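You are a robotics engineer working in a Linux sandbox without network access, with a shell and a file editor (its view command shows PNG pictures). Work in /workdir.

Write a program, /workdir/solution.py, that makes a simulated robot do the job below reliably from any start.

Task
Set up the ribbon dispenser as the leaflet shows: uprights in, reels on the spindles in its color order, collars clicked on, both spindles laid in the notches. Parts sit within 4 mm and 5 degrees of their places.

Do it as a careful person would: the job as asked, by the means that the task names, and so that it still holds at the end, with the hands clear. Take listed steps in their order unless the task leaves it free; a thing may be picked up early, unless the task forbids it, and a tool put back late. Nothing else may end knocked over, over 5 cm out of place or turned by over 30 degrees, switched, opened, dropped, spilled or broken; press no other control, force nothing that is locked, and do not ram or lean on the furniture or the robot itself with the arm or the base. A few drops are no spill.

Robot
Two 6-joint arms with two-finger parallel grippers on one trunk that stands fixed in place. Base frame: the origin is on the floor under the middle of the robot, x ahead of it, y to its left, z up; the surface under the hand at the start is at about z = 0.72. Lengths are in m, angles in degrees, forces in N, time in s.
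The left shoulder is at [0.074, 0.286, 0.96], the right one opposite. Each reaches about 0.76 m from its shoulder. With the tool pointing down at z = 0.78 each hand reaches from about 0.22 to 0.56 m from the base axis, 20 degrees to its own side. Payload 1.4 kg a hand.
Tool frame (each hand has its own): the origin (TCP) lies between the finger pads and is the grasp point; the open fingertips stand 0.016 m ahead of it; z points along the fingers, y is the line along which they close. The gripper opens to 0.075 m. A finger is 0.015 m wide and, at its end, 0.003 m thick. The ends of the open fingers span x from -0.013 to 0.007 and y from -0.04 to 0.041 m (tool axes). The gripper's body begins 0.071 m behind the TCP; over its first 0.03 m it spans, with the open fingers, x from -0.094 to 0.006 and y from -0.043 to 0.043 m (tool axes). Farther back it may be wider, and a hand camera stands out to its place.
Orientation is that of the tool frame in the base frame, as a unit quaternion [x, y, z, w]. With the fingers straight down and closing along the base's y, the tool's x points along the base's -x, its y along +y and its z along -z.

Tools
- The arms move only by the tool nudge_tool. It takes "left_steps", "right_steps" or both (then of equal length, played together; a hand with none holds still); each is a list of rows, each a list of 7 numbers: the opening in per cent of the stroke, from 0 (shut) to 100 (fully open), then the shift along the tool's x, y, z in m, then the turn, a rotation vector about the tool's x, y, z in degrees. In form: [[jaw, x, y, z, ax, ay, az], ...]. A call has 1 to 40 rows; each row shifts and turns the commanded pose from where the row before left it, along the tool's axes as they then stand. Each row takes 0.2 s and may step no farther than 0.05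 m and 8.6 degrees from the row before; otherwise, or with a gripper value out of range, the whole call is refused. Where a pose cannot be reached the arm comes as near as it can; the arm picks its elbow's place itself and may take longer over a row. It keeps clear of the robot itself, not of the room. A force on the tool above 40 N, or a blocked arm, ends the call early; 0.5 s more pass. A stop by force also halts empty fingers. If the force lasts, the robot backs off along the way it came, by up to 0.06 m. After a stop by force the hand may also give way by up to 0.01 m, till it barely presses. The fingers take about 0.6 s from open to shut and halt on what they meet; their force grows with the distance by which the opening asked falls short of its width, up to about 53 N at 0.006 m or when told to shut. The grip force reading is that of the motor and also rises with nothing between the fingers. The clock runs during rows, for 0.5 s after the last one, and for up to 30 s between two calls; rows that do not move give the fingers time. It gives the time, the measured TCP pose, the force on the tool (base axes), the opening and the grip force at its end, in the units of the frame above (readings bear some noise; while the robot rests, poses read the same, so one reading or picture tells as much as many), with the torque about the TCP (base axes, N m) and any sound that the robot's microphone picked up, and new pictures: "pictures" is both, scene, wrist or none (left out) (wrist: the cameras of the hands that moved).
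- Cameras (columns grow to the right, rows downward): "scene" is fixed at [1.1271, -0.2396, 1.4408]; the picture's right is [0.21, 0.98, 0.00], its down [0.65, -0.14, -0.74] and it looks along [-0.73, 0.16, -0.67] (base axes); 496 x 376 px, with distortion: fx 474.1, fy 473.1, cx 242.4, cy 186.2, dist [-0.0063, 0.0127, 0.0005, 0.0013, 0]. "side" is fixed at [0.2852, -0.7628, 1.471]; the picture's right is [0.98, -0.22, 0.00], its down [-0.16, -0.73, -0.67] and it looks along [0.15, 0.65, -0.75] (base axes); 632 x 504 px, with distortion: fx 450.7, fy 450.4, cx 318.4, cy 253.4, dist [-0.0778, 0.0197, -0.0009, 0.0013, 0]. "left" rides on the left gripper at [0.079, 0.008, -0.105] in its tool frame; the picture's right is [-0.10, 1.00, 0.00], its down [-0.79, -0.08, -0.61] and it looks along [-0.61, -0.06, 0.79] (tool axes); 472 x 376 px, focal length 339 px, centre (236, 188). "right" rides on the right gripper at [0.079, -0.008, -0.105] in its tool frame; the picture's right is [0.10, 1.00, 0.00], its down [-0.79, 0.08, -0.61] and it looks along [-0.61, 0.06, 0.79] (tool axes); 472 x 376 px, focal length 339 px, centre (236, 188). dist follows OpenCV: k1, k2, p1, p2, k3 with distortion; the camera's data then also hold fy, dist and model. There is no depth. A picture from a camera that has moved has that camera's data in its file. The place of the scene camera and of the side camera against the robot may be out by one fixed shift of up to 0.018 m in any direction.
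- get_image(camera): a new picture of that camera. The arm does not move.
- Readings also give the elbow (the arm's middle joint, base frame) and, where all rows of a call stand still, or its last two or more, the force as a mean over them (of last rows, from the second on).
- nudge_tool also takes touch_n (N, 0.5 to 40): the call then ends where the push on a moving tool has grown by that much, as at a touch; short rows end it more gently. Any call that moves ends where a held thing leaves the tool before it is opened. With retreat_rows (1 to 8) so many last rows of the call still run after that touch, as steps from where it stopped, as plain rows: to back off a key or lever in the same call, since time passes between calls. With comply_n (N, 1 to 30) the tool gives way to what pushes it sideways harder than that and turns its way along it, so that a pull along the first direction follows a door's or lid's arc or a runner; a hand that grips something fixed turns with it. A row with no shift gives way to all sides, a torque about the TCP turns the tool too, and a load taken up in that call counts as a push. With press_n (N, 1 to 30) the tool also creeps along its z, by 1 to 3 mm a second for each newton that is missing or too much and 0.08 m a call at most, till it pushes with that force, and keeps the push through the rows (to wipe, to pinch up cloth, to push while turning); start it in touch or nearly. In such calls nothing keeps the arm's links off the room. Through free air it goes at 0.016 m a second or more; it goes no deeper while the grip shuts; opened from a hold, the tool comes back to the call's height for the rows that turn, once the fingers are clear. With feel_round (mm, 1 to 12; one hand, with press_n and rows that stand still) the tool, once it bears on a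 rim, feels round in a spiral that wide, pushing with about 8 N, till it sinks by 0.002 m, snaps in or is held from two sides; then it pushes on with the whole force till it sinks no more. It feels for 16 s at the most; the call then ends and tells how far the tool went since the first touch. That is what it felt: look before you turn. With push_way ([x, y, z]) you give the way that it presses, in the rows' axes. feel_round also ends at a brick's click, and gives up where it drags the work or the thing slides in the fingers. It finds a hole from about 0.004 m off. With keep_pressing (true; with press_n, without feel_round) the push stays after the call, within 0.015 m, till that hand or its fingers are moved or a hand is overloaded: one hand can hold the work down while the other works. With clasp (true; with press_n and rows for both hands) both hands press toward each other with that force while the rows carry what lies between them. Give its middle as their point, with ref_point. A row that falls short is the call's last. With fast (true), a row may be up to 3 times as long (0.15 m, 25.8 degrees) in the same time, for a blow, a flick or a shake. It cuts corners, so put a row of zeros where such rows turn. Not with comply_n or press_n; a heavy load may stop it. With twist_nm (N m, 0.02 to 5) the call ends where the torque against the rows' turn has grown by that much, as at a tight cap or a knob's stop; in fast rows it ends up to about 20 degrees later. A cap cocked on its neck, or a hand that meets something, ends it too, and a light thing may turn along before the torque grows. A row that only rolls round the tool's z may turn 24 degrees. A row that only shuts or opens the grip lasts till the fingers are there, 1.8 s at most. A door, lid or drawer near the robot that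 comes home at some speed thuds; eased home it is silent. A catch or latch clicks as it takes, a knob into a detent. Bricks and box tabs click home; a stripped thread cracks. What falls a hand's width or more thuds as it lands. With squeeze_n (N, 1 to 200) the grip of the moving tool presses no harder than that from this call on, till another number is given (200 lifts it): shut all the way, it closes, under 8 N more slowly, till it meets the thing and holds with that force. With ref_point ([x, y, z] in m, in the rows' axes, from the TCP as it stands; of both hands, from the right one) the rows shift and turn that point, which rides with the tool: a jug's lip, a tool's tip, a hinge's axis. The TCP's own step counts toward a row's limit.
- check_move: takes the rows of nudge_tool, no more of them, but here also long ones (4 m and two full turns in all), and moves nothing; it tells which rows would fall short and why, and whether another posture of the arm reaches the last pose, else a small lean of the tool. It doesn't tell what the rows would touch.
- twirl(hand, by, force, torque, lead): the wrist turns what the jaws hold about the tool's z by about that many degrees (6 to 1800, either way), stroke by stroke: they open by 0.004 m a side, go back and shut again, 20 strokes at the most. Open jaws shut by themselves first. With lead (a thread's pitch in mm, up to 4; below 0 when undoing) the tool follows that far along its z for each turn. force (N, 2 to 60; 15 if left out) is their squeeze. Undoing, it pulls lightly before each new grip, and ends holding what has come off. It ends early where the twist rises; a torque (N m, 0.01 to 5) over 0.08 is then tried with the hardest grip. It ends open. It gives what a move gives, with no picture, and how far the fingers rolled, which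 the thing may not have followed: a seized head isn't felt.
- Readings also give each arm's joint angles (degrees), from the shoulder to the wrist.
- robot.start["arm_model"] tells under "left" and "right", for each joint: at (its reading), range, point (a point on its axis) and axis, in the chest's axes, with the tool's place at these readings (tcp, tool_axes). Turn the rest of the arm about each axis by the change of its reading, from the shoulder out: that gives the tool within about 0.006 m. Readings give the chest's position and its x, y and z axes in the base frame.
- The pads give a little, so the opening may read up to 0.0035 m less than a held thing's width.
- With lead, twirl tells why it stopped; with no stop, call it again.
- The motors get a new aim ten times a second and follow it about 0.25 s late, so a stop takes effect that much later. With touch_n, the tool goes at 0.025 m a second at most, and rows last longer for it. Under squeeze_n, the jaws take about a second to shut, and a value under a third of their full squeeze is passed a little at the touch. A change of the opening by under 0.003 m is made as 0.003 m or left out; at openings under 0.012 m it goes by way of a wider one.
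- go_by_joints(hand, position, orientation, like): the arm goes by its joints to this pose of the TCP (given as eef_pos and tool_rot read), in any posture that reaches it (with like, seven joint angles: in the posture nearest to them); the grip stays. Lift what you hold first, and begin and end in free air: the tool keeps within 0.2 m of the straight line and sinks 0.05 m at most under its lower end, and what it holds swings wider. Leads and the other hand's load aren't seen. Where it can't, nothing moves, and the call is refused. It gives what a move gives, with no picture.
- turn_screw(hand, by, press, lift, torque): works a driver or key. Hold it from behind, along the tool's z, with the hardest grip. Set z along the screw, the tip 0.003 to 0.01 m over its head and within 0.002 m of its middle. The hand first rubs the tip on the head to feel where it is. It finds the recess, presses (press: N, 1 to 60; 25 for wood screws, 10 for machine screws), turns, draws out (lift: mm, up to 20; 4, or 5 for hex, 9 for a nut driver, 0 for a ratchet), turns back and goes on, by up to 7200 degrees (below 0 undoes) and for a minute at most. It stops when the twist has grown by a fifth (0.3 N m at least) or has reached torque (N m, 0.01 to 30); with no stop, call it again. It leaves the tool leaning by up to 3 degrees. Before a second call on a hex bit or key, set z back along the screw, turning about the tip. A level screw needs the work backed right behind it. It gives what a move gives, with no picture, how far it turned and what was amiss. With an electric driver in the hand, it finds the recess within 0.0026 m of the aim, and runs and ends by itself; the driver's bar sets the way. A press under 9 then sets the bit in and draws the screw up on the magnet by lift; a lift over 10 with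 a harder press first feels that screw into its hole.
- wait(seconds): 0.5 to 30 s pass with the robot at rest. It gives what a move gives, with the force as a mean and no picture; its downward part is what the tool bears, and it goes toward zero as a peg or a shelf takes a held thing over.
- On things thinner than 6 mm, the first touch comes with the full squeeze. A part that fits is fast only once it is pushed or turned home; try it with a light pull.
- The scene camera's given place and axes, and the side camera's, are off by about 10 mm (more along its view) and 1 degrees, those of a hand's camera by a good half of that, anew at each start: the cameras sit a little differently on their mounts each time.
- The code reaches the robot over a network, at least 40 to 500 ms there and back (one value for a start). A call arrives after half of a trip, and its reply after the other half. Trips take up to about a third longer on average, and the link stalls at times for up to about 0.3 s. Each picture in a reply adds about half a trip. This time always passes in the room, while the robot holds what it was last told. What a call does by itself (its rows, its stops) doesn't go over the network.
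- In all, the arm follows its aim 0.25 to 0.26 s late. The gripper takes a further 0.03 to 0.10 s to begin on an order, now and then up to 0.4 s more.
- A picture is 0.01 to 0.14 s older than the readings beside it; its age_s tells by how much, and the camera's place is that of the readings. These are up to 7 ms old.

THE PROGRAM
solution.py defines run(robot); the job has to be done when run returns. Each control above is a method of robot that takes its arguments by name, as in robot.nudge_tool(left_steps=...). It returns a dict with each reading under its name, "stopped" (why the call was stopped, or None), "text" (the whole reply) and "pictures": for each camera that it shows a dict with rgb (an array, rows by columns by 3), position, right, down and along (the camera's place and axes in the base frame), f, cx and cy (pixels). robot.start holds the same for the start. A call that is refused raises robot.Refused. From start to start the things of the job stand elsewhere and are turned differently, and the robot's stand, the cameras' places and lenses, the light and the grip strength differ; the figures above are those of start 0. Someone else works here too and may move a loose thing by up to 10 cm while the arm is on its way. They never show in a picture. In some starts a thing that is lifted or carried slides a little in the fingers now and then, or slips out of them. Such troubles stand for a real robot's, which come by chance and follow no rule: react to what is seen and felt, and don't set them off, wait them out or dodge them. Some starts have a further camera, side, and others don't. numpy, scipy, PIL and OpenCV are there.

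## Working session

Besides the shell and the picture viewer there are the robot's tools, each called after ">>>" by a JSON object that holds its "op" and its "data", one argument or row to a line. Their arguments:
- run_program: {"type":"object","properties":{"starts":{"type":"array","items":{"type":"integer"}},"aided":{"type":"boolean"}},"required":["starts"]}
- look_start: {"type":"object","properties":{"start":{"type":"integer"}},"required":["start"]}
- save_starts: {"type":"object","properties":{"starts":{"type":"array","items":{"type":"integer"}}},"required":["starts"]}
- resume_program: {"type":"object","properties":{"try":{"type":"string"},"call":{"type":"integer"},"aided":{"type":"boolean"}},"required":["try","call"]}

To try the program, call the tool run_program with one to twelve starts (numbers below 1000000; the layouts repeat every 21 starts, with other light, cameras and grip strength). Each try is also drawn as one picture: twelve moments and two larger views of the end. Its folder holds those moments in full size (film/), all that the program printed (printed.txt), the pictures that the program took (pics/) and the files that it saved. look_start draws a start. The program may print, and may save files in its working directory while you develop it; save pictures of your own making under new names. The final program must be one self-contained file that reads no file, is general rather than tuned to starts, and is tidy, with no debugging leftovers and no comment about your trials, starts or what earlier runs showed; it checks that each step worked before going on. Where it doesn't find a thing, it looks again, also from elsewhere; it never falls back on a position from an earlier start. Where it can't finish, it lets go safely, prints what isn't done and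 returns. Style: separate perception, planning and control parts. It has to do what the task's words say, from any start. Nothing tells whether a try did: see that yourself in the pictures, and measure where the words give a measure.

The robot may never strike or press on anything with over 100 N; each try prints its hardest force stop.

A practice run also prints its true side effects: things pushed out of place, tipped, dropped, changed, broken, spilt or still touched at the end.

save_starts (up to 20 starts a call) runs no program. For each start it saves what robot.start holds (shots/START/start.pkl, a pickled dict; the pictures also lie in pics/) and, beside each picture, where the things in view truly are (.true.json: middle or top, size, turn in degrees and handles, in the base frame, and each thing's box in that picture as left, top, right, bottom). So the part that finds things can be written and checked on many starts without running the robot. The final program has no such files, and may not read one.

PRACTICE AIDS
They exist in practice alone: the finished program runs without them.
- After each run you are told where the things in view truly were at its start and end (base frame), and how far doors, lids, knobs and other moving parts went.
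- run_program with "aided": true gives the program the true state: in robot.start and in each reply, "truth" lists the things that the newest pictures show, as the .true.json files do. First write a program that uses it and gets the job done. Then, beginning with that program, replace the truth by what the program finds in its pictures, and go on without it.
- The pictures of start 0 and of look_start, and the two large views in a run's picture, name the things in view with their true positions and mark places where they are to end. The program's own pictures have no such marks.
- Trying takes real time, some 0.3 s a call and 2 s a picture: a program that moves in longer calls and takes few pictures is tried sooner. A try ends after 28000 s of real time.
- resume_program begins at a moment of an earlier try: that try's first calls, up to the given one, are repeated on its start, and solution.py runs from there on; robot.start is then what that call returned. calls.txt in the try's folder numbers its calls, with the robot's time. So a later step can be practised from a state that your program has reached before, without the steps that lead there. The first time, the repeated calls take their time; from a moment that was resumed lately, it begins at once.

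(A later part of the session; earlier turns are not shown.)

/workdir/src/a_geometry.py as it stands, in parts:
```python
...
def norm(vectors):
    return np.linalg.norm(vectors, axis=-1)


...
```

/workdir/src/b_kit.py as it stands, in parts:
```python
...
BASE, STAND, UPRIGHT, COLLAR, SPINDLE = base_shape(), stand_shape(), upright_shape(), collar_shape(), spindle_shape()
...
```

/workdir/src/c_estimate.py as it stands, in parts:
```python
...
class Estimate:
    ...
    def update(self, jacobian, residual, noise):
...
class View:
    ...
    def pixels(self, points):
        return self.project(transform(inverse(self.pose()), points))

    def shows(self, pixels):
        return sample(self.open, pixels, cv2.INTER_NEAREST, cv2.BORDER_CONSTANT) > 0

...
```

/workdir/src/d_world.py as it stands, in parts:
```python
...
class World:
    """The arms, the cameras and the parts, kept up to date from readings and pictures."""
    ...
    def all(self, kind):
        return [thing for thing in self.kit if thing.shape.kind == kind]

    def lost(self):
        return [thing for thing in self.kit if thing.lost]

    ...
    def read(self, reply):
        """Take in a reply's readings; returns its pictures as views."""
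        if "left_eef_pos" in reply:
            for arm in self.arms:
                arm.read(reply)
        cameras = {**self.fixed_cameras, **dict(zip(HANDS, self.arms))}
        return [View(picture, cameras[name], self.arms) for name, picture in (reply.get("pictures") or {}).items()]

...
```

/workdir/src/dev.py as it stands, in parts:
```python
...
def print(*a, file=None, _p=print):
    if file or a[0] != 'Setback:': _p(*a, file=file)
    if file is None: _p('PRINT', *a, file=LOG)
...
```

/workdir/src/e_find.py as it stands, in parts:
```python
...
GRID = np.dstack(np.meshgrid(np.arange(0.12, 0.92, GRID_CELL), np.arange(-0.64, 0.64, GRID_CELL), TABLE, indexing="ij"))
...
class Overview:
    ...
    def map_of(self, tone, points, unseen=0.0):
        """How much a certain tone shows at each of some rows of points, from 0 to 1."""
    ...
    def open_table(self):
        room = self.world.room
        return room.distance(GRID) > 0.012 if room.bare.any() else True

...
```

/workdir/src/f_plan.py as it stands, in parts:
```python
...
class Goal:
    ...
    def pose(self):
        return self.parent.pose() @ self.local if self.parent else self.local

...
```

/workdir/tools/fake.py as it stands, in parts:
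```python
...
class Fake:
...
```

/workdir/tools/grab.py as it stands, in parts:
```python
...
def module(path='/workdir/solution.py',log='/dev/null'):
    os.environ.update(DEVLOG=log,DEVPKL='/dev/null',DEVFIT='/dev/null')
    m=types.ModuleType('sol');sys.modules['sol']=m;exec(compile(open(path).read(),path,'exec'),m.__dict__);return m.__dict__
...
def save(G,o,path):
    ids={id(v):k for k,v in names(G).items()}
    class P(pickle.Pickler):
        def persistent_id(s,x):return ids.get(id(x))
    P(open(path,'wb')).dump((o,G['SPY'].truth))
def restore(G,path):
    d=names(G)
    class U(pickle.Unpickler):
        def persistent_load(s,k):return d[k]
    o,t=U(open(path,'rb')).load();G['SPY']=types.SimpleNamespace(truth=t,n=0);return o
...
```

```bash
cd /workdir && sed -n '/^class Overview/,$p' src/e_find.py; grep -h "EVID spindle" runs/0{12,14,15,16,17,18,19,20,22}_start*/dev.txt | grep err | awk '{for(i=1;i<=NF;i++) if($i ~ /^err/) {print $(i-1); break}}' | sort -n | tr '\n' ' ' | cut -c1-1500; grep "EVID spindle" /tmp/fk/dev53.txt
```

```text
class Overview:
    """Some well-placed views, laid over each other as if seen from above. What shows known parts is left out."""

    LEAST_SHARE = {**World.LEAST_SHARE, "upright": 0.66}

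    def __init__(self, world, views):
        self.world, self.views = world, views
        for camera in {view.camera for view in views} - set(world.table_tones):
            tones = [table_tone(view) for view in views if view.camera is camera]
            world.table_tones[camera] = np.median(tones, axis=0).astype(np.float32)

    def map_of(self, tone, points, unseen=0.0):
        """How much a certain tone shows at each of some rows of points, from 0 to 1."""
        total, weight = np.full(points.shape[:2], 0.1 * unseen), 0.1
        for view in self.views:
            pixels, sights = view.pixels(points), view.pose()[:3, 3] - points
            wood, stands = self.world.backdrops(view)
            telling = sample(view.open * (wood | (stands & (tone != "stand"))), pixels, cv2.INTER_NEAREST, cv2.BORDER_CONSTANT)
            weights = (sights[..., 2] / norm(sights)) ** 3 * telling
            total += weights * sample(self.world.likeness(view, tone), pixels)
            weight += weights
        return np.float32(total / weight)

    def rests(self, thing):
        """Placings where the outline of a part that rests as it was laid out best matches its tone."""
        shape, (rest, height, yaws, sigmas) = thing.shape, RESTS[thing.shape.kind]
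        reach = int(shape.radius / GRID_CELL) + 7
        offsets = np.arange(-reach, reach + 1) * GRID_CELL
        cells = np.stack(np.meshgrid(offsets, offsets, height + np.arange(-4, 5, 2) * MM, indexing="ij"), axis=-1)
        outline = distance_from(shape.solids @ inverse(rest), cells).min(axis=2) < 0
        inward, outward = ndimage.distance_transform_edt(outline), ndimage.distance_transform_edt(~outline)
        rim, surround = outline & (inward <= 7), (outward > 1) & (outward <= 5)
        template = np.float32(rim / rim.sum() - surround / surround.sum())
        likeness = self.map_of(thing.tone, GRID + height * Z)
        scores = np.array([cv2.filter2D(likeness, -1, cv2.warpAffine(
            template, cv2.getRotationMatrix2D((reach, reach), yaw / DEG, 1), template.shape)) for yaw in yaws])
        return [(shift(GRID[cell]) @ turn(Z, yaws[scores[:, cell[0], cell[1]].argmax()]) @ rest, sigmas, None)
                for cell in peaks(scores.max(axis=0) * self.open_table(), 5, 0.02, 0.15)]

    def tumbles(self, thing):
        """Placings, turned any way, in which a fallen part's body best fills the space where its tone shows, and lies
        low without reaching into the table or another part."""
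        cell, dice, shape = 2 * GRID_CELL, np.random.default_rng(0), thing.shape
        space = GRID[::2, ::2, None] + np.outer(np.arange(-cell, 0.11, cell), Z)
        tone = self.map_of(thing.tone, space.reshape(len(space), -1, 3), UNTOLD).reshape(space.shape[:3])
        tone *= self.world.room.distance(space) > 0.025
        tone[..., 0] = -4
        for other in self.world.things:
            near = norm(space - other.middle()) < other.shape.radius
            tone[near] = np.where(distance_from(other.solids(), space[near]) > -3 * MM, tone[near], -4)
        body = dice.uniform(-shape.radius, shape.radius, (50000, 3))
        body = body[distance_from(shape.solids, body + shape.middle) < 0][:120]

        def fill(places, turns):
            points = places[:, None] + body @ turns.swapaxes(1, 2) - space[0, 0, 0]
            tones = ndimage.map_coordinates(tone, np.moveaxis(points, -1, 0) / cell, order=1, mode="nearest")
            return tones.mean(axis=1) - 2 * (places[:, 2] - TABLE)

        odds = np.clip(ndimage.gaussian_filter(tone, 1).ravel() - 0.4, 1e-3, 1) ** 3
        turns = Rotation.from_quat(dice.standard_normal((20000, 4))).as_matrix()
        places = dice.choice(space.reshape(-1, 3), len(turns), p=odds / odds.sum())
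        places -= np.einsum("nab,nb->na", turns, dice.choice(body, len(turns)))
        kept = np.argsort(-fill(places, turns))[:400]
        places, turns, scores = places[kept], turns[kept], fill(places[kept], turns[kept])
        for step in np.geomspace(8 * MM, 0.7 * MM, 120):
            moved = places + dice.normal(0, step, places.shape)
            turned = Rotation.from_rotvec(dice.normal(0, step / shape.radius, places.shape)).as_matrix() @ turns
            trial = fill(moved, turned)
            better = trial > scores
            places[better], turns[better], scores[better] = moved[better], turned[better], trial[better]
        poses = shift(places)
        poses[:, :3, :3] = turns
        for _ in range(8):
            best = scores.argmax()
            scores[(norm(places - places[best]) < 0.012) & (turns[:, :, 2] @ turns[best, :, 2] > 0.94)] = -np.inf
            yield poses[best] @ shift(-shape.middle), spread([2, 2, 10], 2) if shape is SPINDLE else spread(3, 5), None

    def rolls(self, spindle):
        """Placings of a full spindle that lies where the colours of its first and fourth reels show side by side."""
        spots = [[GRID[cell] for cell in peaks(cv2.blur(self.map_of(reel.tone, GRID + 0.045 * Z), (11, 11)), 4, 0.04, 0.2)]
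                 for reel in self.world.reels_on(spindle)[::3]]
        return [(pose, spread([12, 5, 5], [6, 5, 0]), None)
                for first, fourth in itertools.product(*spots) if abs(norm(fourth - first) - 3 * REEL_HEIGHT) < 0.025
                for pose in shift(np.outer([0, BASE_HEIGHT], Z))
                @ table_poses(spindle, first + 0.7 * (fourth - first), np.arctan2(*(fourth - first)[[1, 0]]))]

    def open_table(self):
        room = self.world.room
        return room.distance(GRID) > 0.012 if room.bare.any() else True

    def evidence(self, thing):
        """The share of a part's outline that the nearest views show where it is supposed to be. Of a standing spindle
        with reels, the top reel counts."""
        views = sorted(self.views, key=lambda view: norm(view.pose()[:3, 3] - thing.middle()))
        views = [view for view in views if view.shows(view.pixels(thing.middle()[None, None])).all()]
        if lies_bare(thing) or lies_full(thing):
            cov = slack_about(thing, thing.pose() @ shift(SPINDLE.middle), thing.sigmas[:3] / MM, thing.sigmas[3:] / DEG)
            views = [view for view in views if view.stance][:4]
            pose, share = self.world.trace(views, thing, cov) if views else (thing.pose(), None)
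            thing.correct(twist_between(thing.pose(), pose))
            return share or 0.0
        found = amount = 0.0
        for view in views:
            if amount < 3 * len(thing.shape.skin) + 250:
                fit, _ = self.world.fit(view, [thing, *self.world.reels_on(thing)][-1])
                found, amount = found + fit.share * fit.amount, amount + fit.amount
        return found / (amount + 5)

    def choose(self, thing, placings):
        """Put a part where there is most evidence for it, if there is enough, out of placings (pose, uncertainty,
        parent) of which the likelier come first."""
        before, best, most = (thing.local, thing.sigmas, thing.parent), None, self.LEAST_SHARE[thing.shape.kind]
        for placing in placings:
            thing.place(*placing)
            share = self.evidence(thing)
            if share > most + 0.03 * (best is not None):
                best, most = (thing.local, thing.sigmas, thing.parent), share
            if most > 0.85:
                break
        thing.place(*(best or before))
        thing.lost = best is None
        for view in self.views if best else ():
            self.world.recall(view)
            self.world.track(view, thing)
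        thing.misses, thing.confirmed = 0, True
        return not thing.lost

    def find(self, thing, seats):
        """Look for a part: first in the given seats (pose, uncertainty, parent), then wherever it may lie."""
        if self.choose(thing, seats):
            return True
        if is_full(thing):
            return self.choose(thing, self.rolls(thing))
        if thing.shape.kind == "reel":
            fits = [fit for view in self.views for colour, fit in spot_reels(view) if colour == thing.tone]
            if self.choose(thing, [(fit.view.pose() @ fit.pose, spread(4, 3), None) for fit in fits]):
                return True
        return self.choose(thing, self.rests(thing)) or self.choose(thing, list(self.tumbles(thing)))

    def bare_table(self):
        """The cells of the table on which the hands' cameras saw nothing large but parts of the kit."""
        free = blocked = 0
        for view in self.views:
            if view.stance:
                warmth = cv2.GaussianBlur(view.warmth, (0, 0), 1.3) - self.world.table_tones[view.camera][1:].sum()
                table = (warmth > -0.11) | cv2.dilate(self.world.covered(view, self.world.things), np.ones((9, 9)))
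                patches, _ = ndimage.label(ndimage.binary_opening(table & view.open, np.ones((5, 5))))
                large = np.bincount(patches.ravel()) > 0.05 * patches.size
                table = cv2.morphologyEx(np.uint8(large[patches] & (patches > 0)), cv2.MORPH_CLOSE, np.ones((7, 7)))
                pixels = view.pixels(self.world.room.floor)
                shown, passed = view.shows(pixels), sample(table, pixels, cv2.INTER_NEAREST) > 0
                free, blocked = free + (shown & passed), blocked + (shown & ~passed)
        return ~ndimage.binary_opening(3 * free <= blocked, np.ones((5, 5)))


def calibrate(world, views):
    """From the first views of the table, find the reels, and by them the errors of the arms and the cameras."""
    for arm in world.arms:
        find_mount(arm, [view for view in views if view.camera is arm])
    sightings, accepted = [sighting for view in views for sighting in spot_reels(view)], []
    for colour, reel in world.reels.items():
        fits = [fit for name, fit in sightings if name == colour]
        if fits:
            places = np.array([(fit.view.pose() @ fit.prior)[:3, 3] for fit in fits])
            agree = cdist(places, places) < 0.06
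            group = agree[(agree @ [fit.share ** 4 * fit.amount for fit in fits]).argmax()]
            reel.place(shift(places[group].mean(axis=0)), spread([25, 25, 0.1], 0.1))
            accepted += [(reel, fit) for fit, agrees in zip(fits, group) if agrees]
    for view in views:
        world.recall(view)
        for reel, fit in accepted:
            if fit.view is view:
                world.take_fit(reel, fit)
    # The views are used once more, now that the cameras are placed well enough for finer fits.
    world.estimate.cov *= 6
    for view in views:
        world.recall(view)
        world.watch(view)
0.04 0.05 0.05 0.05 0.05 0.05 0.05 0.05 0.05 0.06 0.06 0.06 0.09 0.10 0.10 0.10 0.10 0.10 0.10 0.11 0.12 0.13 0.13 0.13 0.14 0.14 0.14 0.15 0.15 0.15 0.15 0.15 0.16 0.17 0.18 0.18 0.18 0.19 0.19 0.19 0.20 0.20 0.21 0.22 0.22 0.22 0.23 0.23 0.23 0.23 0.23 0.23 0.25 0.25 0.26 0.28 0.28 0.29 0.31 0.31 0.33 0.34 0.34 0.35 0.35 0.35 0.40 0.43 0.43 0.44 0.44 0.44 0.48 0.50 0.50 0.59 0.59 0.67 0.67 0.68 0.68 0.68 0.72 0.73 0.74 0.75 0.75 0.77 0.77 0.77 0.78 0.79 0.80 0.81 0.83 0.84 0.85 0.86 0.87 0.87 0.87 0.87 0.88 0.88 0.89 0.89 0.89 0.89 0.89 0.91 0.92 0.92 0.93 0.93 0.93 0.93 0.93 0.93 0.93 0.93 0.93 0.94 0.94 0.94 0.94 0.94 0.94 0.95 0.95 0.95 0.95 0.95 0.95 0.95 0.95 0.95 0.95 0.95 0.95 0.95 0.95 0.95 0.95 0.95 0.96 0.96 0.96 0.96 0.96 0.96 0.96 0.96 0.96 0.96 0.96 0.96 0.96 0.96 0.96 0.96 0.96 0.97 0.97 0.97 0.97 0.97 0.97 0.97 0.97 0.97 0.97 0.97 0.97 0.97 0.97 0.97 0.97 0.97 0.98 0.98 0.98 
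  EVID spindle [376.3 142.7 821.4] 0.05 
  EVID spindle [495.9 142.  821.4] 0.11 
  EVID spindle [530.9 227.8 730.5] 0.98 err[ 4.9 -1.2 -0.5] tilt94/95
  EVID spindle [376.3 142.7 821.4] 0.05 
  EVID spindle [495.9 142.  821.4] 0.11 
  EVID spindle [604.7  28.8 738.1] 0.90 err[ 4.7 -3.2 -2.9] tilt86/91
```

```bash
cd /workdir && sed -n '1,/^class Overview/p' src/e_find.py | grep -v "^$" | head -70; cat > tools/t53.py <<'E'
# survey only; saves overview before the spindle search
from grab import *
for run in [os.path.abspath(a) for a in sys.argv[1:]]:
    G=module();f=Fake(run,G,22);old=G['Overview'].find
    def g(o,t,seats):
        if t.shape is G['SPINDLE']:
            save(G,o,'/tmp/g/ov%s.pkl'%run.split('start')[-1]);raise End
        return old(o,t,seats)
    G['Overview'].find=g
    try:G['run'](f)
    except End:pass
E
python3 tools/t53.py runs/022_start137; ls -la /tmp/g/ov137.pkl; cat > tools/t54.py <<'E'
from grab import *
G=module();globals().update({k:v for k,v in G.items() if k not in('print','__name__')})
o=restore(G,sys.argv[1]);w=o.world
m=o.map_of('spindle',GRID+0.012*Z);a=np.dstack([m,m,m*o.open_table()])
ims=[cv2.resize(np.uint8(a*255)[::-1,::-1],None,fx=1.3,fy=1.3)]
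p=np.array([float(x) for x in sys.argv[2].split(',')]);cr=[]
for v in sorted(o.views,key=lambda v:norm(v.pose()[:3,3]-p)):
    px=v.pixels(p[None,None])
    if v.shows(px).all() and len(cr)<4:cr.append(cv2.resize(cv2.getRectSubPix(v.rgb[...,::-1].copy(),(180,180),tuple(px[0,0])),(ims[0].shape[1]//4,)*2))
r=np.hstack(cr);cv2.imwrite('/workdir/v/a.jpg',np.vstack([ims[0][:,:r.shape[1]],r]))
E
python3 tools/t54.py /tmp/g/ov137.pkl 0.6,0.032,0.74
```

```text
# ======================================================================================================================
# Perception: finding parts whose places are not known
# ======================================================================================================================
GRID_CELL = 2 * MM
GRID = np.dstack(np.meshgrid(np.arange(0.12, 0.92, GRID_CELL), np.arange(-0.64, 0.64, GRID_CELL), TABLE, indexing="ij"))
def peaks(scores, count, spacing, least):
    """The cells of the grid with the highest scores, some way apart."""
    scores = scores.astype(np.float32)
    for _ in range(count):
        row, column = np.unravel_index(scores.argmax(), scores.shape)
        if scores[row, column] < least:
            return
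        cv2.circle(scores, (int(column), int(row)), int(spacing / GRID_CELL), -1, -1)
        yield row, column
def label_colour(view, pose):
    """The name of the colour on the top of a reel with this pose in a camera's frame; None if it is not a known one."""
    colours = []
    for radii in ((0.017, 0.021), ((REEL_BORE + LABEL_INNER) / 2, (LABEL_OUTER + REEL_RADIUS) / 2)):
        points = np.concatenate([round_edge(radius, REEL_HEIGHT)[:, :3] for radius in radii])
        pixels = view.project(transform(pose, points[None]))
        if view.shows(pixels).mean() < 0.4:
            return None
        colours.append(np.median(sample(view.rgb, pixels)[view.shows(pixels)], axis=0) + 1)
    distances = {name: norm(colours[0] / colours[1] - tint) for name, tint in LABEL_TINTS.items()}
    name = min(distances, key=distances.get)
    return name if distances[name] < 0.35 else None
def spot_reels(view):
    """The reels that lie flat in a view, even if its camera is placed only roughly: pairs of colour and fit."""
    camera, pixels = view.pose(), view.pixels(GRID + REEL_HEIGHT * Z)
    paleness = np.log(sample(view.rgb.min(axis=2), pixels) + np.float32(20))
    inside = cv2.blur(view.shows(pixels).astype(np.float32), (25, 25)) > 0.8
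    radii = np.hypot(*np.indices((35, 35)) - 17) * GRID_CELL
    rings = np.digitize(radii, [REEL_BORE, LABEL_INNER, LABEL_OUTER, REEL_RADIUS])
    scores = [cv2.matchTemplate(paleness, cv2.GaussianBlur(np.float32([0, 1, label, 1, 0.1])[rings], (0, 0), 0.7),
                                cv2.TM_CCOEFF_NORMED) for label in (0, 1)]
    found = []
    for cell in peaks(np.pad(np.maximum(*scores), 17) * inside, 14, 0.045, 0.45):
        pose, cov = inverse(camera) @ shift(GRID[cell]), np.diag(spread(2, 3) ** 2)
        cov[:3, :3] += 0.04 ** 2 * np.outer(*[camera[:3, 3] - GRID[cell]] * 2)
        white = label_colour(view, pose) == "white"
        fit = EdgeFit(view, WHITE_REEL if white else REEL, pose, cov)
        colour = label_colour(view, fit.pose)
        if colour and fit.share > 0.72 and white == (colour == "white"):
            found.append((colour, fit))
    return found
def table_tone(view):
    """The commonest warm tone where the table is."""
    pixels = view.pixels(GRID[50:-50:4, ::4])
    seen = sample(view.tones, pixels)[view.shows(pixels) & (np.abs(sample(view.warmth, pixels) - 0.37) < 0.25)]
    seen = np.r_[seen, [[4.6, 0.15, 0.2]]]
    tone = np.median(seen, axis=0)
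    for _ in range(3):
        distances = norm((seen - tone) / TONES["table"][1])
        tone = np.median(seen[distances <= np.median(distances)], axis=0)
    return tone
class Overview:
-rw-r--r-- 1 agent agent 131174847 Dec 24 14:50 /tmp/g/ov137.pkl
```

View /workdir/v/a.jpg

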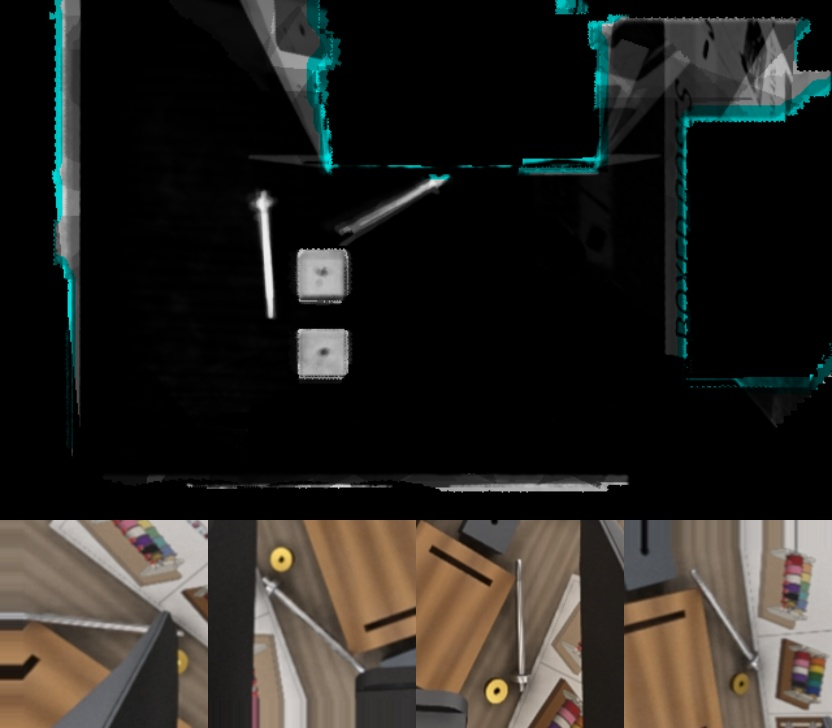

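```bash
cd /workdir && ./ed <<'E'
sub('d','''        self.bare, self.distances = ndimage.binary_closing(bare, np.ones((1, 25))) & (heights == 0), depth * self.CELL
''','''        self.bare = ndimage.binary_closing(bare, np.ones((1, 25))) & (heights == 0)
        self.bare &= ahead > np.where(self.bare, ahead, np.inf).min(axis=0) + self.RIM
        self.distances = depth * self.CELL
''')
sub('d',"CELL, TALLEST, NEAREST_EDGE, FARTHEST_EDGE = 0.01, 0.29, 0.24, 0.35","CELL, TALLEST, NEAREST_EDGE, FARTHEST_EDGE, RIM = 0.01, 0.29, 0.24, 0.35, 0.025")
sub('e','''LEAST_SHARE = {**World.LEAST_SHARE, "upright": 0.66}''','''LEAST_SHARE = {**World.LEAST_SHARE, "upright": 0.66, "spindle": 0.63}''')
sub('e',"self.open_table(), 5, 0.02, 0.15)]","self.open_table(), 8, 0.02, 0.15)]")
E
cat > tools/t55.py <<'E'
# survey only: spindle finds
from grab import *
for run in [os.path.abspath(a) for a in sys.argv[1:]]:
    G=module();f=Fake(run,G,22);out=[]
    def stop(s):
        w=s.world;print(run.split('start')[-1],'lost',[t.name for t in w.lost()],*[G['true_error'](t) for t in w.all('spindle')],sorted(out)[::-1][:5],flush=True);raise End
    ev=G['Overview'].evidence
    def e(o,t):
        r=ev(o,t)
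        if t.name=='spindle':out.append(round(float(r),2))
        return r
    G['Overview'].evidence=e;G['Lookout'].search=stop
    try:G['run'](f)
    except End:pass
E
python3 tools/t55.py runs/022_start{137,133} | cat; ./s 138 325 400 'lack|route|see .*reel True|see (base|stand|upright)|see collar True' | cut -c1-150
```

```text
2527 solution.py
137 lost [] err[ 1.3 -1.5  1.4] tilt94/96 err[ 3.4 -3.8 -2.5] tilt86/92 [0.97, 0.92, 0.16, 0.16, 0.06]
133 lost ['spindle'] err[-1.8  2.5 -0.6] tilt94/94  [0.95, 0.62, 0.61, 0.61, 0.61]

#325 l 1 [643 197 821] F[-13 1 1] w26 
#326 l 1 [643 197 822] F[3 -0 1] w26 
#327 l 1 [644 196 821] F[2 -0 1] w26 
#328 l 1 [643 196 820] F[4 -0 1] w26 
#329 l 1 [640 197 820] F[12 -2 1] w26 
#330 l 2 [640 197 819] F[3 0 1] w10 g57 
#331 l 11 [628 199 859] F[-0 0 -1] w10 g57 PIC
#332 l 2 [636 200 849] F[-12 0 -1] w10 g56 PIC
#333 r 27 [605 83 863] F[10 7 0] w74 PIC
 see spindle True 0.65(2.4) 0.72(3.6) 0.72(1.6) 0.72(0.9) n120 moved [1.3 -0.6 0.7] 0.9d err[-4.3 7.8 -0.2] tilt7/2
#334 l 6 [613 204 835] F[10 -1 -1] w10 g57 
#335 l 1 [612 205 836] F[11 -2 -2] w10 g58 
#336 l 1 [612 205 837] F[1 -0 -0] w10 g57 
#337 l 1 [613 205 838] F[-10 0 -0] w10 g57 
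#338 l 1 [614 206 840] F[11 -1 -2] w10 g56 
#339 l 5 [615 205 839] F[4 -0 -1] w10 g57 
#340 l 6 [612 205 834] F[-1 0 -0] w10 g57  H[-1 0.5 -1.8]
#341 l 6 [613 204 830] F[0 0 0] w10 g57  H[0.1 -0.7 -6.1]
#342 l 4 [613 204 827] F[0 -0 0] w10 g57  H[-0.1 -0.5 -9.2]
#343 l 4 [613 204 818] F[1 -0 0] w10 g57  H[-0.1 -0.6 -17.7]
#344 l 4 [613 205 817] F[-11 -0 2] w10 g57  H[0 -0.2 -18.6] H[0 -0.2 -18.6]
#345 l 1 [614 204 818] F[0 -0 -0] w10 g57  H[0.5 -0.5 -17.7]
#346 l 4 [614 204 821] F[-10 1 -0] w10 g58 
#347 l 2 [615 203 822] F[0 0 -0] w26 
#348 l 8 [593 214 871] F[2 1 -0] w26 PIC
 see spindle True 0.91(1.2) n128 moved [-0.1 -0.6 0] 0.0d err[-0.3 5.6 -0.6] 
#349 get_image {'camera': 'right'}
 see spindle True 0.73(1.5) 0.73(1.3) 0.72(0.8) n185 moved [0.4 -0.1 0] 0.1d err[-0.7 4.3 -0.6] 
DONE spindle [0.1 -0.3 0.1 0.1 0.1 0]
 PLAN red w0 at [460.1 -247.7 733.1] -0.18 12.0s right pitch 25 h40 [460.1 -262.6 720.1]
#350 l 17 [318 412 1105] F[3 0 2] w26 
#351 r 19 [438 -250 813] F[2 0 -0] w0 g44 PIC
#352 r 6 [445 -250 792] F[-0 0 0] w0 g44 PIC
#353 r 5 [448 -252 775] F[0 1 1] w0 g44 
#354 r 4 [456 -253 764] F[1 0 0] w0 g44 
#355 r 1 [454 -253 763] F[0 0 -0] w0 g44 
#356 r 5 [451 -254 753] F[-1 0 2] w0 g44 
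#357 r 5 [454 -264 753] F[1 1 1] w0 g44 
#358 r 4 [454 -271 765] F[5 1 -2] w0 g44 
#359 r 8 [440 -271 810] F[0 -0 -0] w0 g44 PIC
#360 r 2 [439 -272 810] F[1 0 -0] w15 
#361 r 6 [425 -271 855] F[1 -0 -2] w15 
 PLAN red w0 at [461 -259.5 733.1] -0.18 10.6s right pitch 25 h40 [461 -274.4 720.1]
#362 r 5 [439 -263 817] F[0 -0 0] w0 g43 PIC
#363 r 6 [445 -262 791] F[-1 0 0] w0 g44 PIC
#364 r 4 [448 -262 775] F[-2 -0 0] w0 g44 
#365 r 4 [455 -263 764] F[2 -0 -1] w0 g44 
#366 r 1 [456 -266 765] F[1 0 -0] w0 g44 
#367 r 5 [452 -266 753] F[-1 -1 1] w0 g44 
#368 r 4 [455 -276 754] F[-2 1 2] w0 g44 
#369 r 4 [456 -281 765] F[5 0 -2] w0 g44 
#370 r 8 [443 -282 812] F[2 0 -1] w0 g44 PIC
#371 r 2 [442 -282 811] F[1 0 0] w15 
#372 r 6 [429 -281 855] F[-0 -0 -1] w15 
 PLAN red w0 at [461 -271.3 733.1] -0.18 10.0s right pitch 25 h40 [471.6 -281.9 720.1]
#373 r 5 [441 -274 815] F[0 -0 1] w0 g44 PIC
#374 r 6 [446 -273 790] F[-0 0 0] w0 g44 PIC
#375 r 4 [447 -274 775] F[-0 -0 -0] w0 g44 
#376 r 4 [454 -274 764] F[-3 0 1] w0 g44 
#377 r 5 [452 -275 753] F[-0 -0 1] w0 g44 
#378 r 5 [463 -285 754] F[-4 1 1] w0 g44 
#379 r 4 [468 -288 765] F[1 0 -1] w0 g43 
#380 r 8 [453 -289 812] F[1 0 -1] w0 g44 PIC
#381 r 2 [453 -289 812] F[0 0 -0] w15 
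#382 r 6 [439 -288 855] F[-0 -0 -1] w15 
SURE? red 0 False
#383 r 12 [440 -293 863] F[-1 -0 -0] w75 PIC
 PLAN red w0 at [471.9 -278 733.1] -0.18 8.1s right pitch 25 h40 [486.4 -281.9 720.1]
#384 r 11 [449 -280 811] F[2 0 -0] w0 g38 PIC
#385 r 6 [456 -282 790] F[-1 0 1] w0 g38 PIC
#386 r 4 [460 -282 776] F[0 0 1] w0 g38 
#387 r 4 [464 -284 764] F[-0 1 1] w0 g38 
#388 r 1 [466 -284 764] F[-6 0 1] w0 g38 
#389 r 5 [463 -283 753] F[1 -0 4] w0 g39 
#390 r 5 [478 -284 753] F[-3 0 2] w0 g38 
#391 r 4 [482 -287 763] F[1 1 -0] w0 g38 
#392 r 8 [469 -288 811] F[2 0 -0] w0 g38 PIC
#393 r 2 [469 -288 811] F[2 0 -0] w15 
#394 r 6 [455 -287 854] F[0 0 -0] w15 
SURE? red 0 False
#395 r 16 [453 -292 867] F[-0 0 0] w75 PIC
 PLAN red w0 at [487.2 -278.4 733.1] -0.18 6.2s right pitch 25 h40 [472.7 -282.3 720.1]
#396 r 12 [465 -281 812] F[1 0 -0] w0 g41 PIC
#397 r 6 [471 -282 791] F[-0 0 0] w0 g41 PIC
#398 r 4 [474 -284 776] F[-1 0 0] w0 g41 
#399 r 4 [479 -283 764] F[-2 -0 1] w0 g41 
```

```bash
cd /workdir && ./s 138 272 334 'lack|route|see .*reel True|see (base|upright)|see collar True' | grep -v "^#[0-9]* l 1 " | cut -c1-140
```

```text
#272 l 14 [524 194 952] F[2 -0 -0] w55 g22 PIC
 see spindle True 0.67(1.0) 0.67(1.1) 0.71(1.3) n31 moved [-0.2 -0.4 0] 0.0d err[1.1 4.4 0.1] 
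#273 r 22 [485 14 980] F[2 -0 0] w74 PIC
 see stand True 0.97(0.7) n42  
 see spindle True 0.67(0.3) 0.67(0.3) 0.62(0.3) n52  err[1.3 4.3 0.1] 
#274 l 4 [526 194 947] F[-9 1 -2] w55 g22 
#276 l 5 [526 196 937] F[0 -0 0] w55 g22 
#277 l 5 [524 197 930] F[1 -1 -0] w55 g22  H[-2.8 2.2 -8.8]
#278 l 9 [526 196 887] F[-0 -1 0] w55 g23 
#279 l 2 [526 196 886] F[0 0 -0] w75 
#280 l 9 [505 200 936] F[5 -0 -0] w75 PIC
 see spindle True 0.77(1.9) 0.76(1.6) 0.85(2.2) n37 moved [0.1 -0.1 0.2] 0.0d err[1.4 4.2 0.3] 
#281 get_image {'camera': 'right'}
 see stand True 0.92(0.7) n42  
 see spindle True 0.71(0.5) 0.77(0.5) 0.82(0.5) n28  err[1.2 4.4 0.2] 
 see teal False 0.28(1.4) 0.61(1.8) 0.55(0.9) n112  err[0.3 5.1 0.4] 
DONE blue [0.4 1.1 -0.9 0.1 0 -0]
 PLAN spindle w10 at [412.2 -119.4 730.9] -1.08 6.2s left pitch -70 h72 [451.4 187 738]
#282 r 21 [314 -414 1105] F[2 -0 2] w74 
#283 l 18 [410 -123 800] F[-2 3 -0] w27 PIC
#284 l 6 [412 -128 777] F[-1 1 1] w27 PIC
#285 l 5 [410 -135 761] F[-3 2 1] w27 
#286 l 4 [412 -139 749] F[8 -7 -1] w27 
#287 l 4 [412 -141 740] F[-2 2 1] w27 
#289 l 2 [413 -142 740] F[-1 2 0] w10 g58 
#290 l 8 [410 -138 767] F[0 0 -1] w10 g57 PIC
#291 l 19 [384 147 762] F[2 -1 -1] w10 g57 PIC
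#292 l 5 [389 151 743] F[-1 -0 0] w10 g57 
#293 l 4 [389 151 736] F[1 -0 1] w10 g57 
#294 l 2 [389 151 736] F[-1 -0 1] w26 
#295 l 8 [373 145 788] F[0 0 -1] w26 PIC
SURE? spindle 0 False
#296 l 19 [320 167 907] F[-0 0 -1] w75 PIC
 trace spindle True 0.82 moved [4 -1.1 0] err[4.3 4.3 0.9] tilt94/94
 PLAN spindle w10 at [372.3 142.3 730.9] -0.40 1.1s left pitch 60 h120 direct
#297 l 17 [326 123 787] F[-1 2 1] w27 PIC
#298 l 6 [333 127 765] F[-0 -1 1] w27 PIC
#299 l 5 [338 133 751] F[-0 0 0] w27 
#300 l 4 [341 135 740] F[-1 2 2] w27 
#302 l 2 [346 135 732] F[-0 0 0] w10 g57 
#303 l 8 [346 136 768] F[-0 -1 -2] w10 g57 PIC
#304 l 37 [635 206 885] F[-7 -1 -0] w10 g58 PIC
#305 r 27 [571 106 865] F[0 0 0] w74 PIC
 see stand True 0.90(1.4) n178  
 see spindle True 0.52(1.9) 0.59(1.6) 0.53(0.8) 0.61(0.5) n141 moved [1 -1.6 2] 0.5d err[1 5 -1.7] tilt1/1
#306 l 5 [635 210 869] F[1 -0 -0] w10 g56 
#310 l 5 [638 209 866] F[-9 -2 0] w10 g57 
#311 l 6 [636 209 857] F[10 0 -2] w10 g57  H[-0.9 0.3 -9.6]
#312 l 5 [636 207 847] F[3 0 3] w10 g57  H[-0.2 -1.2 -19.6]
#313 l 5 [637 208 846] F[-4 0 4] w10 g57  H[-0.1 -1.6 -20.4] H[-0.1 -1.6 -20.4]
#315 l 4 [637 207 848] F[4 0 -0] w10 g58 
#316 l 2 [638 208 847] F[0 1 0] w26 
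#317 l 8 [619 239 887] F[2 0 -0] w26 PIC
 see spindle True 0.67(1.9) 0.62(2.1) 0.78(2.3) 0.87(1.7) n106 moved [0 -2.3 2.1] 0.8d err[0.4 3.5 1.4] tilt0/1
#318 get_image {'camera': 'right'}
 see stand True 0.92(2.3) n161  
 see spindle True 0.60(0.8) 0.59(0.8) 0.60(0.7) n154 moved [-0.1 -0.2 -0.5] 0.2d err[0.3 3.2 1] tilt0/1
 PLAN spindle w10 at [645.3 198.2 823] -0.03 0.4s left pitch 40 h91 direct
#319 r 26 [312 -414 1106] F[1 0 0] w74 
#320 l 9 [617 209 875] F[-2 -0 -0] w26 PIC
 see spindle True 0.97(2.1) n132 moved [0.5 1 -0.1] 0.6d err[0.7 4.2 0.9] tilt0/1
#321 l 6 [625 204 851] F[-2 0 -0] w26 PIC
 see stand True 0.93(0.9) n42  
 see spindle True 0.82(1.4) 0.84(1.3) 0.85(1.2) n133 moved [-0 0.1 -0.2] 0.1d err[0.8 4.4 0.7] tilt0/1
#322 l 4 [632 204 839] F[3 -1 1] w26 
#323 l 4 [638 200 828] F[-2 0 0] w26 
#324 l 4 [641 196 821] F[-2 1 0] w26 
#330 l 2 [640 197 819] F[3 0 1] w10 g57 
#331 l 11 [628 199 859] F[-0 0 -1] w10 g57 PIC
#332 l 2 [636 200 849] F[-12 0 -1] w10 g56 PIC
#333 r 27 [605 83 863] F[10 7 0] w74 PIC
 see stand True 0.23(4.5) 0.24(2.1) 0.97(2.4) n167 moved [-25.5 3.4 0] 0.0d 
 see spindle True 0.65(2.4) 0.72(3.6) 0.72(1.6) 0.72(0.9) n120 moved [1.3 -0.6 0.7] 0.9d err[-4.3 7.8 -0.2] tilt7/2
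```

```bash
cd /workdir && cat > tools/sc.py <<'E'
import re,sys,glob
for n in [42,43,44,45,46,89,48,49,50,51,52,53,54,55,56,57,58,59,60,61,62]:
    o=[]
    for d in sys.argv[1:]:
        s=[float(m) for m in re.findall(r'PLAN .*?\] (-?[\d.]+) ',open(f'{d}/dev{n}.txt').read())]
        o.append('%2d %6.1f %s'%(len(s),sum(s),' '.join('%.1f'%x for x in sorted(s)[:4])))
    print(n%21,' | '.join(o))
E
rm -rf /tmp/fk0; cp -r /tmp/fk /tmp/fk0; cat /tmp/ga.txt /tmp/gb.txt; ls /tmp/g/rb | wc -l; pgrep -f graball; python3 tools/t53.py runs/022_start133; python3 tools/t54.py /tmp/g/ov133.pkl 0.236,0.201,0.73
```

```text
48
8890
8892
```

View /workdir/v/a.jpg

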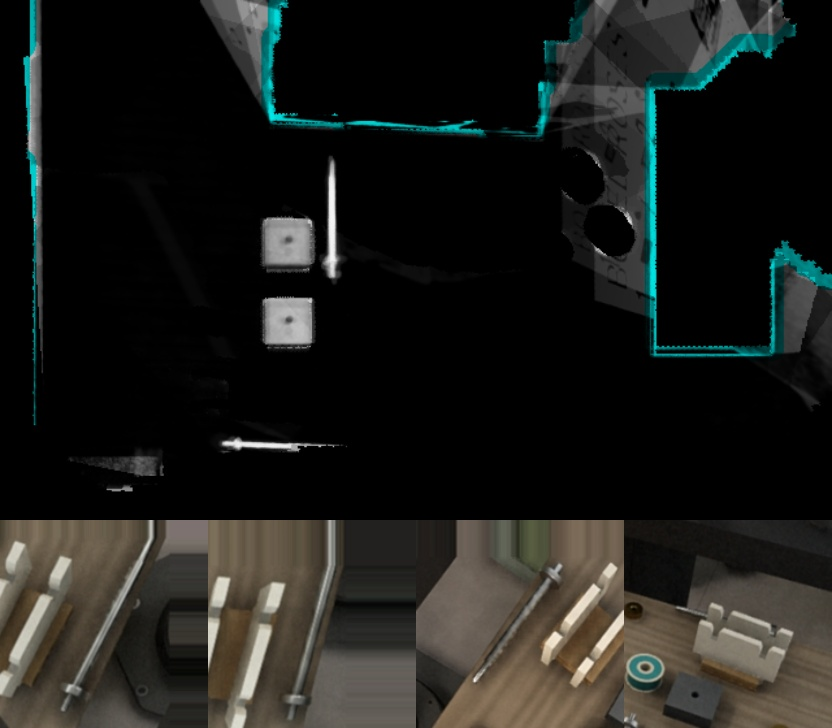

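```bash
cd /workdir && ./ed <<'E'
sub('d','''        self.bare = ndimage.binary_closing(bare, np.ones((1, 25))) & (heights == 0)
        self.bare &= ahead > np.where(self.bare, ahead, np.inf).min(axis=0) + self.RIM
        self.distances = depth * self.CELL
''','''        self.bare = ndimage.binary_erosion(ndimage.binary_closing(bare, np.ones((1, 25))), [[1], [1], [0]]) & (heights == 0)
        self.distances = depth * self.CELL
''')
sub('d',"CELL, TALLEST, NEAREST_EDGE, FARTHEST_EDGE, RIM = 0.01, 0.29, 0.24, 0.35, 0.025","CELL, TALLEST, NEAREST_EDGE, FARTHEST_EDGE = 0.01, 0.29, 0.24, 0.35")
sub('e',"self.open_table(), 8, 0.02, 0.15)]","self.open_table(), 30 if shape is SPINDLE else 5, 0.02, 0.15)]")
E
python3 tools/t55.py runs/022_start{137,133} runs/012_start49 runs/019_start89 | cat
```

```text
2526 solution.py
137 lost [] err[ 1.3 -1.5  1.4] tilt94/96 err[ 3.4 -3.8 -2.5] tilt86/92 [0.97, 0.92, 0.16, 0.16, 0.06]
133 lost [] err[-1.8  2.5 -0.6] tilt94/94 err[-2.6  1.8  4.9] tilt94/98 [0.95, 0.94, 0.11, 0.1, 0.09]
49 lost [] err[-0.3 -1.5 -0.6] tilt94/94 err[-0.7  0.2  3.1] tilt94/95 [0.96, 0.72, 0.72, 0.61, 0.58]
89 lost [] err[-9.7 -1.8  0.6] tilt94/95 err[-10.4  -1.4   2.1] tilt94/94 [0.94, 0.93, 0.06, 0.06, 0.05]
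```

```bash
cd /workdir && ./s 126 472 575 'lack|route|see .*reel |see (stand|upright)|see collar|see base True [0-9.()]* n' | grep -v "^#[0-9]* [lr] 1 " | cut -c1-140
```

```text
#472 get_image {'camera': 'left'}
 trace spindle True 0.79 0.81 moved [-0 2.1 0] err[-3.1 1 -1.2] tilt90/90
DONE spindle [-0.5 -0.9 -1.6 0.4 -0.3 0]
SURE? spindle 0 False
#473 r 25 [313 -415 1105] F[-3 1 -5] w66 
#474 l 9 [405 164 955] F[-1 0 -0] w74 PIC
 PLAN spindle w58 at [540.2 145.8 821.7] -0.61 0.2s right pitch 80 h93 direct
#475 l 13 [322 415 1106] F[-0 -0 -1] w74 
#476 r 29 [498 124 864] F[-2 -2 1] w74 PIC
#477 r 6 [517 133 848] F[-2 -1 3] w74 PIC
#478 r 5 [528 141 836] F[-6 -6 4] w74 
#479 r 4 [539 143 829] F[-2 -1 0] w74 
#480 r 4 [543 148 825] F[-1 -1 1] w74 
#482 r 2 [544 148 823] F[-1 0 0] w57 g30 
#483 r 11 [538 140 846] F[1 1 -3] w57 g31 PIC
#484 r 28 [455 -71 822] F[-0 -0 -1] w57 g30 PIC
 trace spindle True 0.76 0.77 moved [0.1 1.1 -0.1] err[-1.5 0.3 0.8] tilt88/89
#485 l 20 [381 -10 940] F[-0 0 -0] w74 PIC
 trace spindle True 0.69 0.81 moved [-8.3 0.3 5.8] err[-9.8 0.6 6] tilt88/83
 trace spindle True 0.72 0.73 moved [0 0 0] err[-4 0.3 -0.6] tilt90/90
#486 r 7 [470 -68 813] F[-1 0 0] w56 g31 
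#496 r 5 [474 -62 813] F[-4 -1 4] w56 g30 
#497 r 6 [474 -63 812] F[-7 -1 7] w56 g30  H[-0.3 0.4 -1]
#498 r 6 [473 -61 811] F[-4 -2 5] w57 g30  H[-1 2.6 -2.6]
#499 r 6 [473 -64 810] F[-4 1 5] w57 g30  H[-1.5 -0.4 -2.8]
#500 r 5 [477 -62 810] F[-7 -1 6] w57 g30  H[2.5 1.7 -3.3]
#501 r 7 [471 -63 810] F[1 0 0] w57 g30  H[-3.7 0.3 -3.2]
#502 r 7 [476 -58 809] F[-4 -4 6] w57 g31  H[1.8 5.2 -4.6]
#503 r 9 [475 -66 810] F[0 2 1] w57 g31  H[0.6 -1.7 -3.2]
 BLOCKED
#504 r 11 [473 -64 821] F[-0 0 -4] w56 g30 PIC
 see base True 0.22(0.6) 0.95(1.6) n55 moved [4.3 -0.4 -0] 0.0d err[-2.8 -1.5 -0.2] 
 trace spindle True 0.61 0.67 moved [0 0 0] err[-12.8 -0.6 8.9] tilt94/89
#505 get_image {'camera': 'left'}
 trace spindle True 0.60 0.66 moved [-1 -0.2 -0.3] err[-13.6 -0.3 8.3] tilt94/89
 trace spindle True 0.78 0.83 moved [0 0 0] err[-3.4 1.1 -1.2] tilt90/90
#506 r 4 [477 -62 815] F[-1 -0 0] w56 g30 
#516 r 5 [478 -63 814] F[-4 -1 2] w56 g30 
#517 r 7 [478 -63 813] F[-3 -1 3] w56 g30  H[-1.2 0.4 -0.8]
#518 r 6 [477 -59 811] F[-7 -3 6] w57 g31  H[-2 3.6 -2.3]
#519 r 6 [477 -63 811] F[-4 0 4] w57 g30  H[-2.2 0.9 -2.8]
#520 r 5 [483 -60 811] F[-9 -3 2] w57 g30  H[3.9 3.2 -2.9]
#521 r 7 [477 -63 810] F[1 1 0] w57 g31  H[-2.4 -0.3 -3.6]
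#522 r 7 [482 -59 808] F[-2 -1 3] w57 g31  H[3 4.2 -5.6]
#523 r 9 [481 -66 810] F[0 2 1] w57 g30  H[2 -2.7 -3.8]
#524 r 7 [486 -63 808] F[-7 -3 6] w57 g30  H[7.3 -0.3 -5.9]
#525 r 9 [473 -65 801] F[2 0 -0] w57 g30  H[-6.2 -2.3 -12.6]
#526 r 8 [477 -61 788] F[-1 -1 1] w57 g30  H[-2.1 2 -25.3]
#527 r 10 [478 -66 787] F[-0 2 2] w57 g30  H[-1.2 -2.5 -26.6]
#528 r 7 [485 -61 786] F[-9 -3 9] w56 g30  H[5.9 1.8 -27.8]
#529 r 4 [482 -61 787] F[3 0 -4] w56 g30  H[3.7 1.8 -26.9]
#530 r 5 [481 -62 787] F[-0 -0 -3] w56 g30  H[2.1 0.6 -26.7] H[2.1 0.6 -26.7]
#531 r 4 [480 -61 786] F[2 -0 3] w56 g31  H[1.5 1 -27.6]
#532 r 5 [480 -63 788] F[3 1 -7] w56 g30 
#533 r 2 [481 -63 792] F[0 1 -2] w66 
#534 r 8 [445 -79 835] F[1 0 -1] w66 PIC
 see base True 0.79(4.0) 0.79(0.8) 0.77(1.3) n58  err[-16.1 -2.9 -0.2] 
 trace spindle True 0.31 0.72 moved [9.3 1.5 4.1] err[-6.8 2.4 2.9] tilt90/91
 trace spindle True 0.70 0.88 moved [3.7 2.6 3.5] err[-12.1 0.7 2.4] tilt90/89
#535 get_image {'camera': 'left'}
 see base True 0.19(1.4) 0.87(1.3) n125 moved [-1 2.9 0] 0.0d err[-17 -0 -0.2] 
 trace spindle True 0.62 0.70 moved [0 0 0] err[-8.1 4.7 2.5] tilt90/91
 trace spindle True 0.68 0.75 moved [0 0 0] err[-16 2.4 3.8] tilt90/89
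 PLAN spindle w58 at [472.6 -64.8 788.6] -0.08 0.1s left pitch 120 h91 direct
#536 r 22 [312 -415 1102] F[-0 3 -5] w66 
#537 l 20 [446 -49 847] F[-0 0 0] w74 PIC
 see base True 0.23(0.8) 0.44(4.0) 1.00(1.2) n64 moved [14.5 0.6 -0] 0.0d err[-2.8 0.6 -0.2] 
 trace spindle False 0.16 0.41 moved [0 0 0] err[8.2 5.8 2.6] tilt90/91
#538 l 6 [454 -58 825] F[-0 0 0] w74 PIC
 trace spindle False 0.15 0.35 moved [0 0 0] err[8.6 6.2 2.6] tilt90/91
PRINT Setback: the spindle is not where it was
SURE? spindle 2 False
#539 l 25 [322 415 1107] F[-1 0 -3] w74 
#540 r 17 [379 -89 929] F[1 -0 -0] w74 PIC
 see base True 0.72(0.7) 0.70(0.5) 0.72(0.4) n140 moved [-0.1 -0.8 -0] 0.0d err[-2.5 0.2 -0.3] 
 trace spindle True 0.38 0.80 moved [-9.5 -6.4 -5.3] err[-1 -1 -2.7] tilt90/93
DONE spindle [2.2 2.4 3.6 -1.7 2 -0.4]
SURE? spindle 0 False
#541 r 5 [431 -92 920] F[-3 -0 -0] w74 PIC
 see base True 0.82(1.6) 0.55(1.8) 0.82(0.2) n47 moved [0 -0.3 0] 0.0d err[-2.3 -0.2 -0.3] 
 trace spindle True 0.53 0.62 moved [0.7 -0.4 -0.5] err[4.6 2.9 2.3] tilt90/90
 PLAN spindle w58 at [557.9 -60.9 788.9] -0.60 0.1s right pitch -50 h94 direct
#542 r 21 [557 -85 845] F[-14 -2 -1] w74 PIC
#543 r 6 [560 -76 824] F[12 1 0] w74 PIC
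#544 r 5 [559 -67 811] F[12 3 0] w74 
#545 r 4 [558 -62 798] F[5 0 0] w74 
#546 r 4 [558 -59 792] F[-1 -1 1] w74 
#550 r 2 [554 -59 786] F[4 0 0] w57 g30 
#551 r 10 [550 -63 831] F[0 0 -2] w57 g31 PIC
#552 r 2 [546 -65 820] F[4 0 -2] w57 g31 PIC
 trace spindle False 0.20 0.22 moved [0 0 0] err[-1.9 -0.2 -3.3] tilt90/92
#553 l 23 [407 -50 908] F[0 -0 0] w74 PIC
 see base True 0.33(0.4) 0.43(0.6) 0.89(1.5) n55 moved [17.4 0.8 0] 0.0d err[15 0.8 -0.3] 
 trace spindle True 0.32 0.81 moved [-9.7 3 -4.1] err[4.6 3.4 -6.2] tilt90/92
 trace spindle True 0.61 0.65 moved [0.3 -1 -0.4] err[-2.3 -3.1 -1.4] tilt88/87
#554 r 5 [564 -58 824] F[-4 -0 -1] w57 g31 
#557 r 5 [568 -59 820] F[-1 -1 -1] w57 g30 
#558 r 6 [567 -59 814] F[6 1 0] w57 g30  H[-0.7 -0 -5.7]
#559 r 6 [568 -56 812] F[-12 -3 1] w57 g31  H[0.3 2.1 -8]
#560 r 6 [569 -59 812] F[4 1 2] w57 g31  H[1.6 -0.6 -7.9]
#561 r 5 [571 -56 812] F[-3 -1 1] w57 g31  H[4.1 1.7 -8.2]
#562 r 7 [565 -56 811] F[-12 -3 -0] w57 g31  H[-2.8 1.4 -8.5]
#563 r 7 [567 -50 812] F[-3 -1 1] w57 g30  H[0.1 7.6 -7.5]
 BLOCKED
#564 r 10 [565 -56 831] F[-5 -1 -2] w57 g31 PIC
 trace spindle False 0.19 0.29 moved [0 0 0] err[2.6 1.7 -5.9] tilt90/91
#565 get_image {'camera': 'left'}
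 see base True 0.80(4.1) 0.77(1.0) 0.79(0.3) n76 moved [3 0.5 -0] 0.0d err[16.8 1.1 -0.3] 
 trace spindle True 0.82 0.85 moved [0.3 -1.7 -0.8] err[5.4 0.3 -6.8] tilt90/91
 trace spindle True 0.71 0.71 moved [0.6 -1.5 -0.1] err[-1.5 -2.5 -2.5] tilt92/91
#566 r 4 [567 -57 826] F[-3 0 -1] w57 g30 
#569 r 5 [570 -59 816] F[2 1 -3] w57 g31 
#570 r 6 [569 -60 811] F[2 0 -2] w57 g30  H[-0.1 -1.8 -8.6]
#571 r 7 [571 -56 806] F[12 2 0] w57 g31  H[2.2 1.2 -13.4]
#572 r 6 [571 -60 805] F[3 1 1] w57 g30  H[2.2 -1.3 -14]
#573 r 5 [574 -58 805] F[-14 -3 1] w57 g31  H[5.2 0 -14.6]
#574 r 7 [571 -56 806] F[11 2 1] w57 g31  H[2.1 1.5 -13.2]
```

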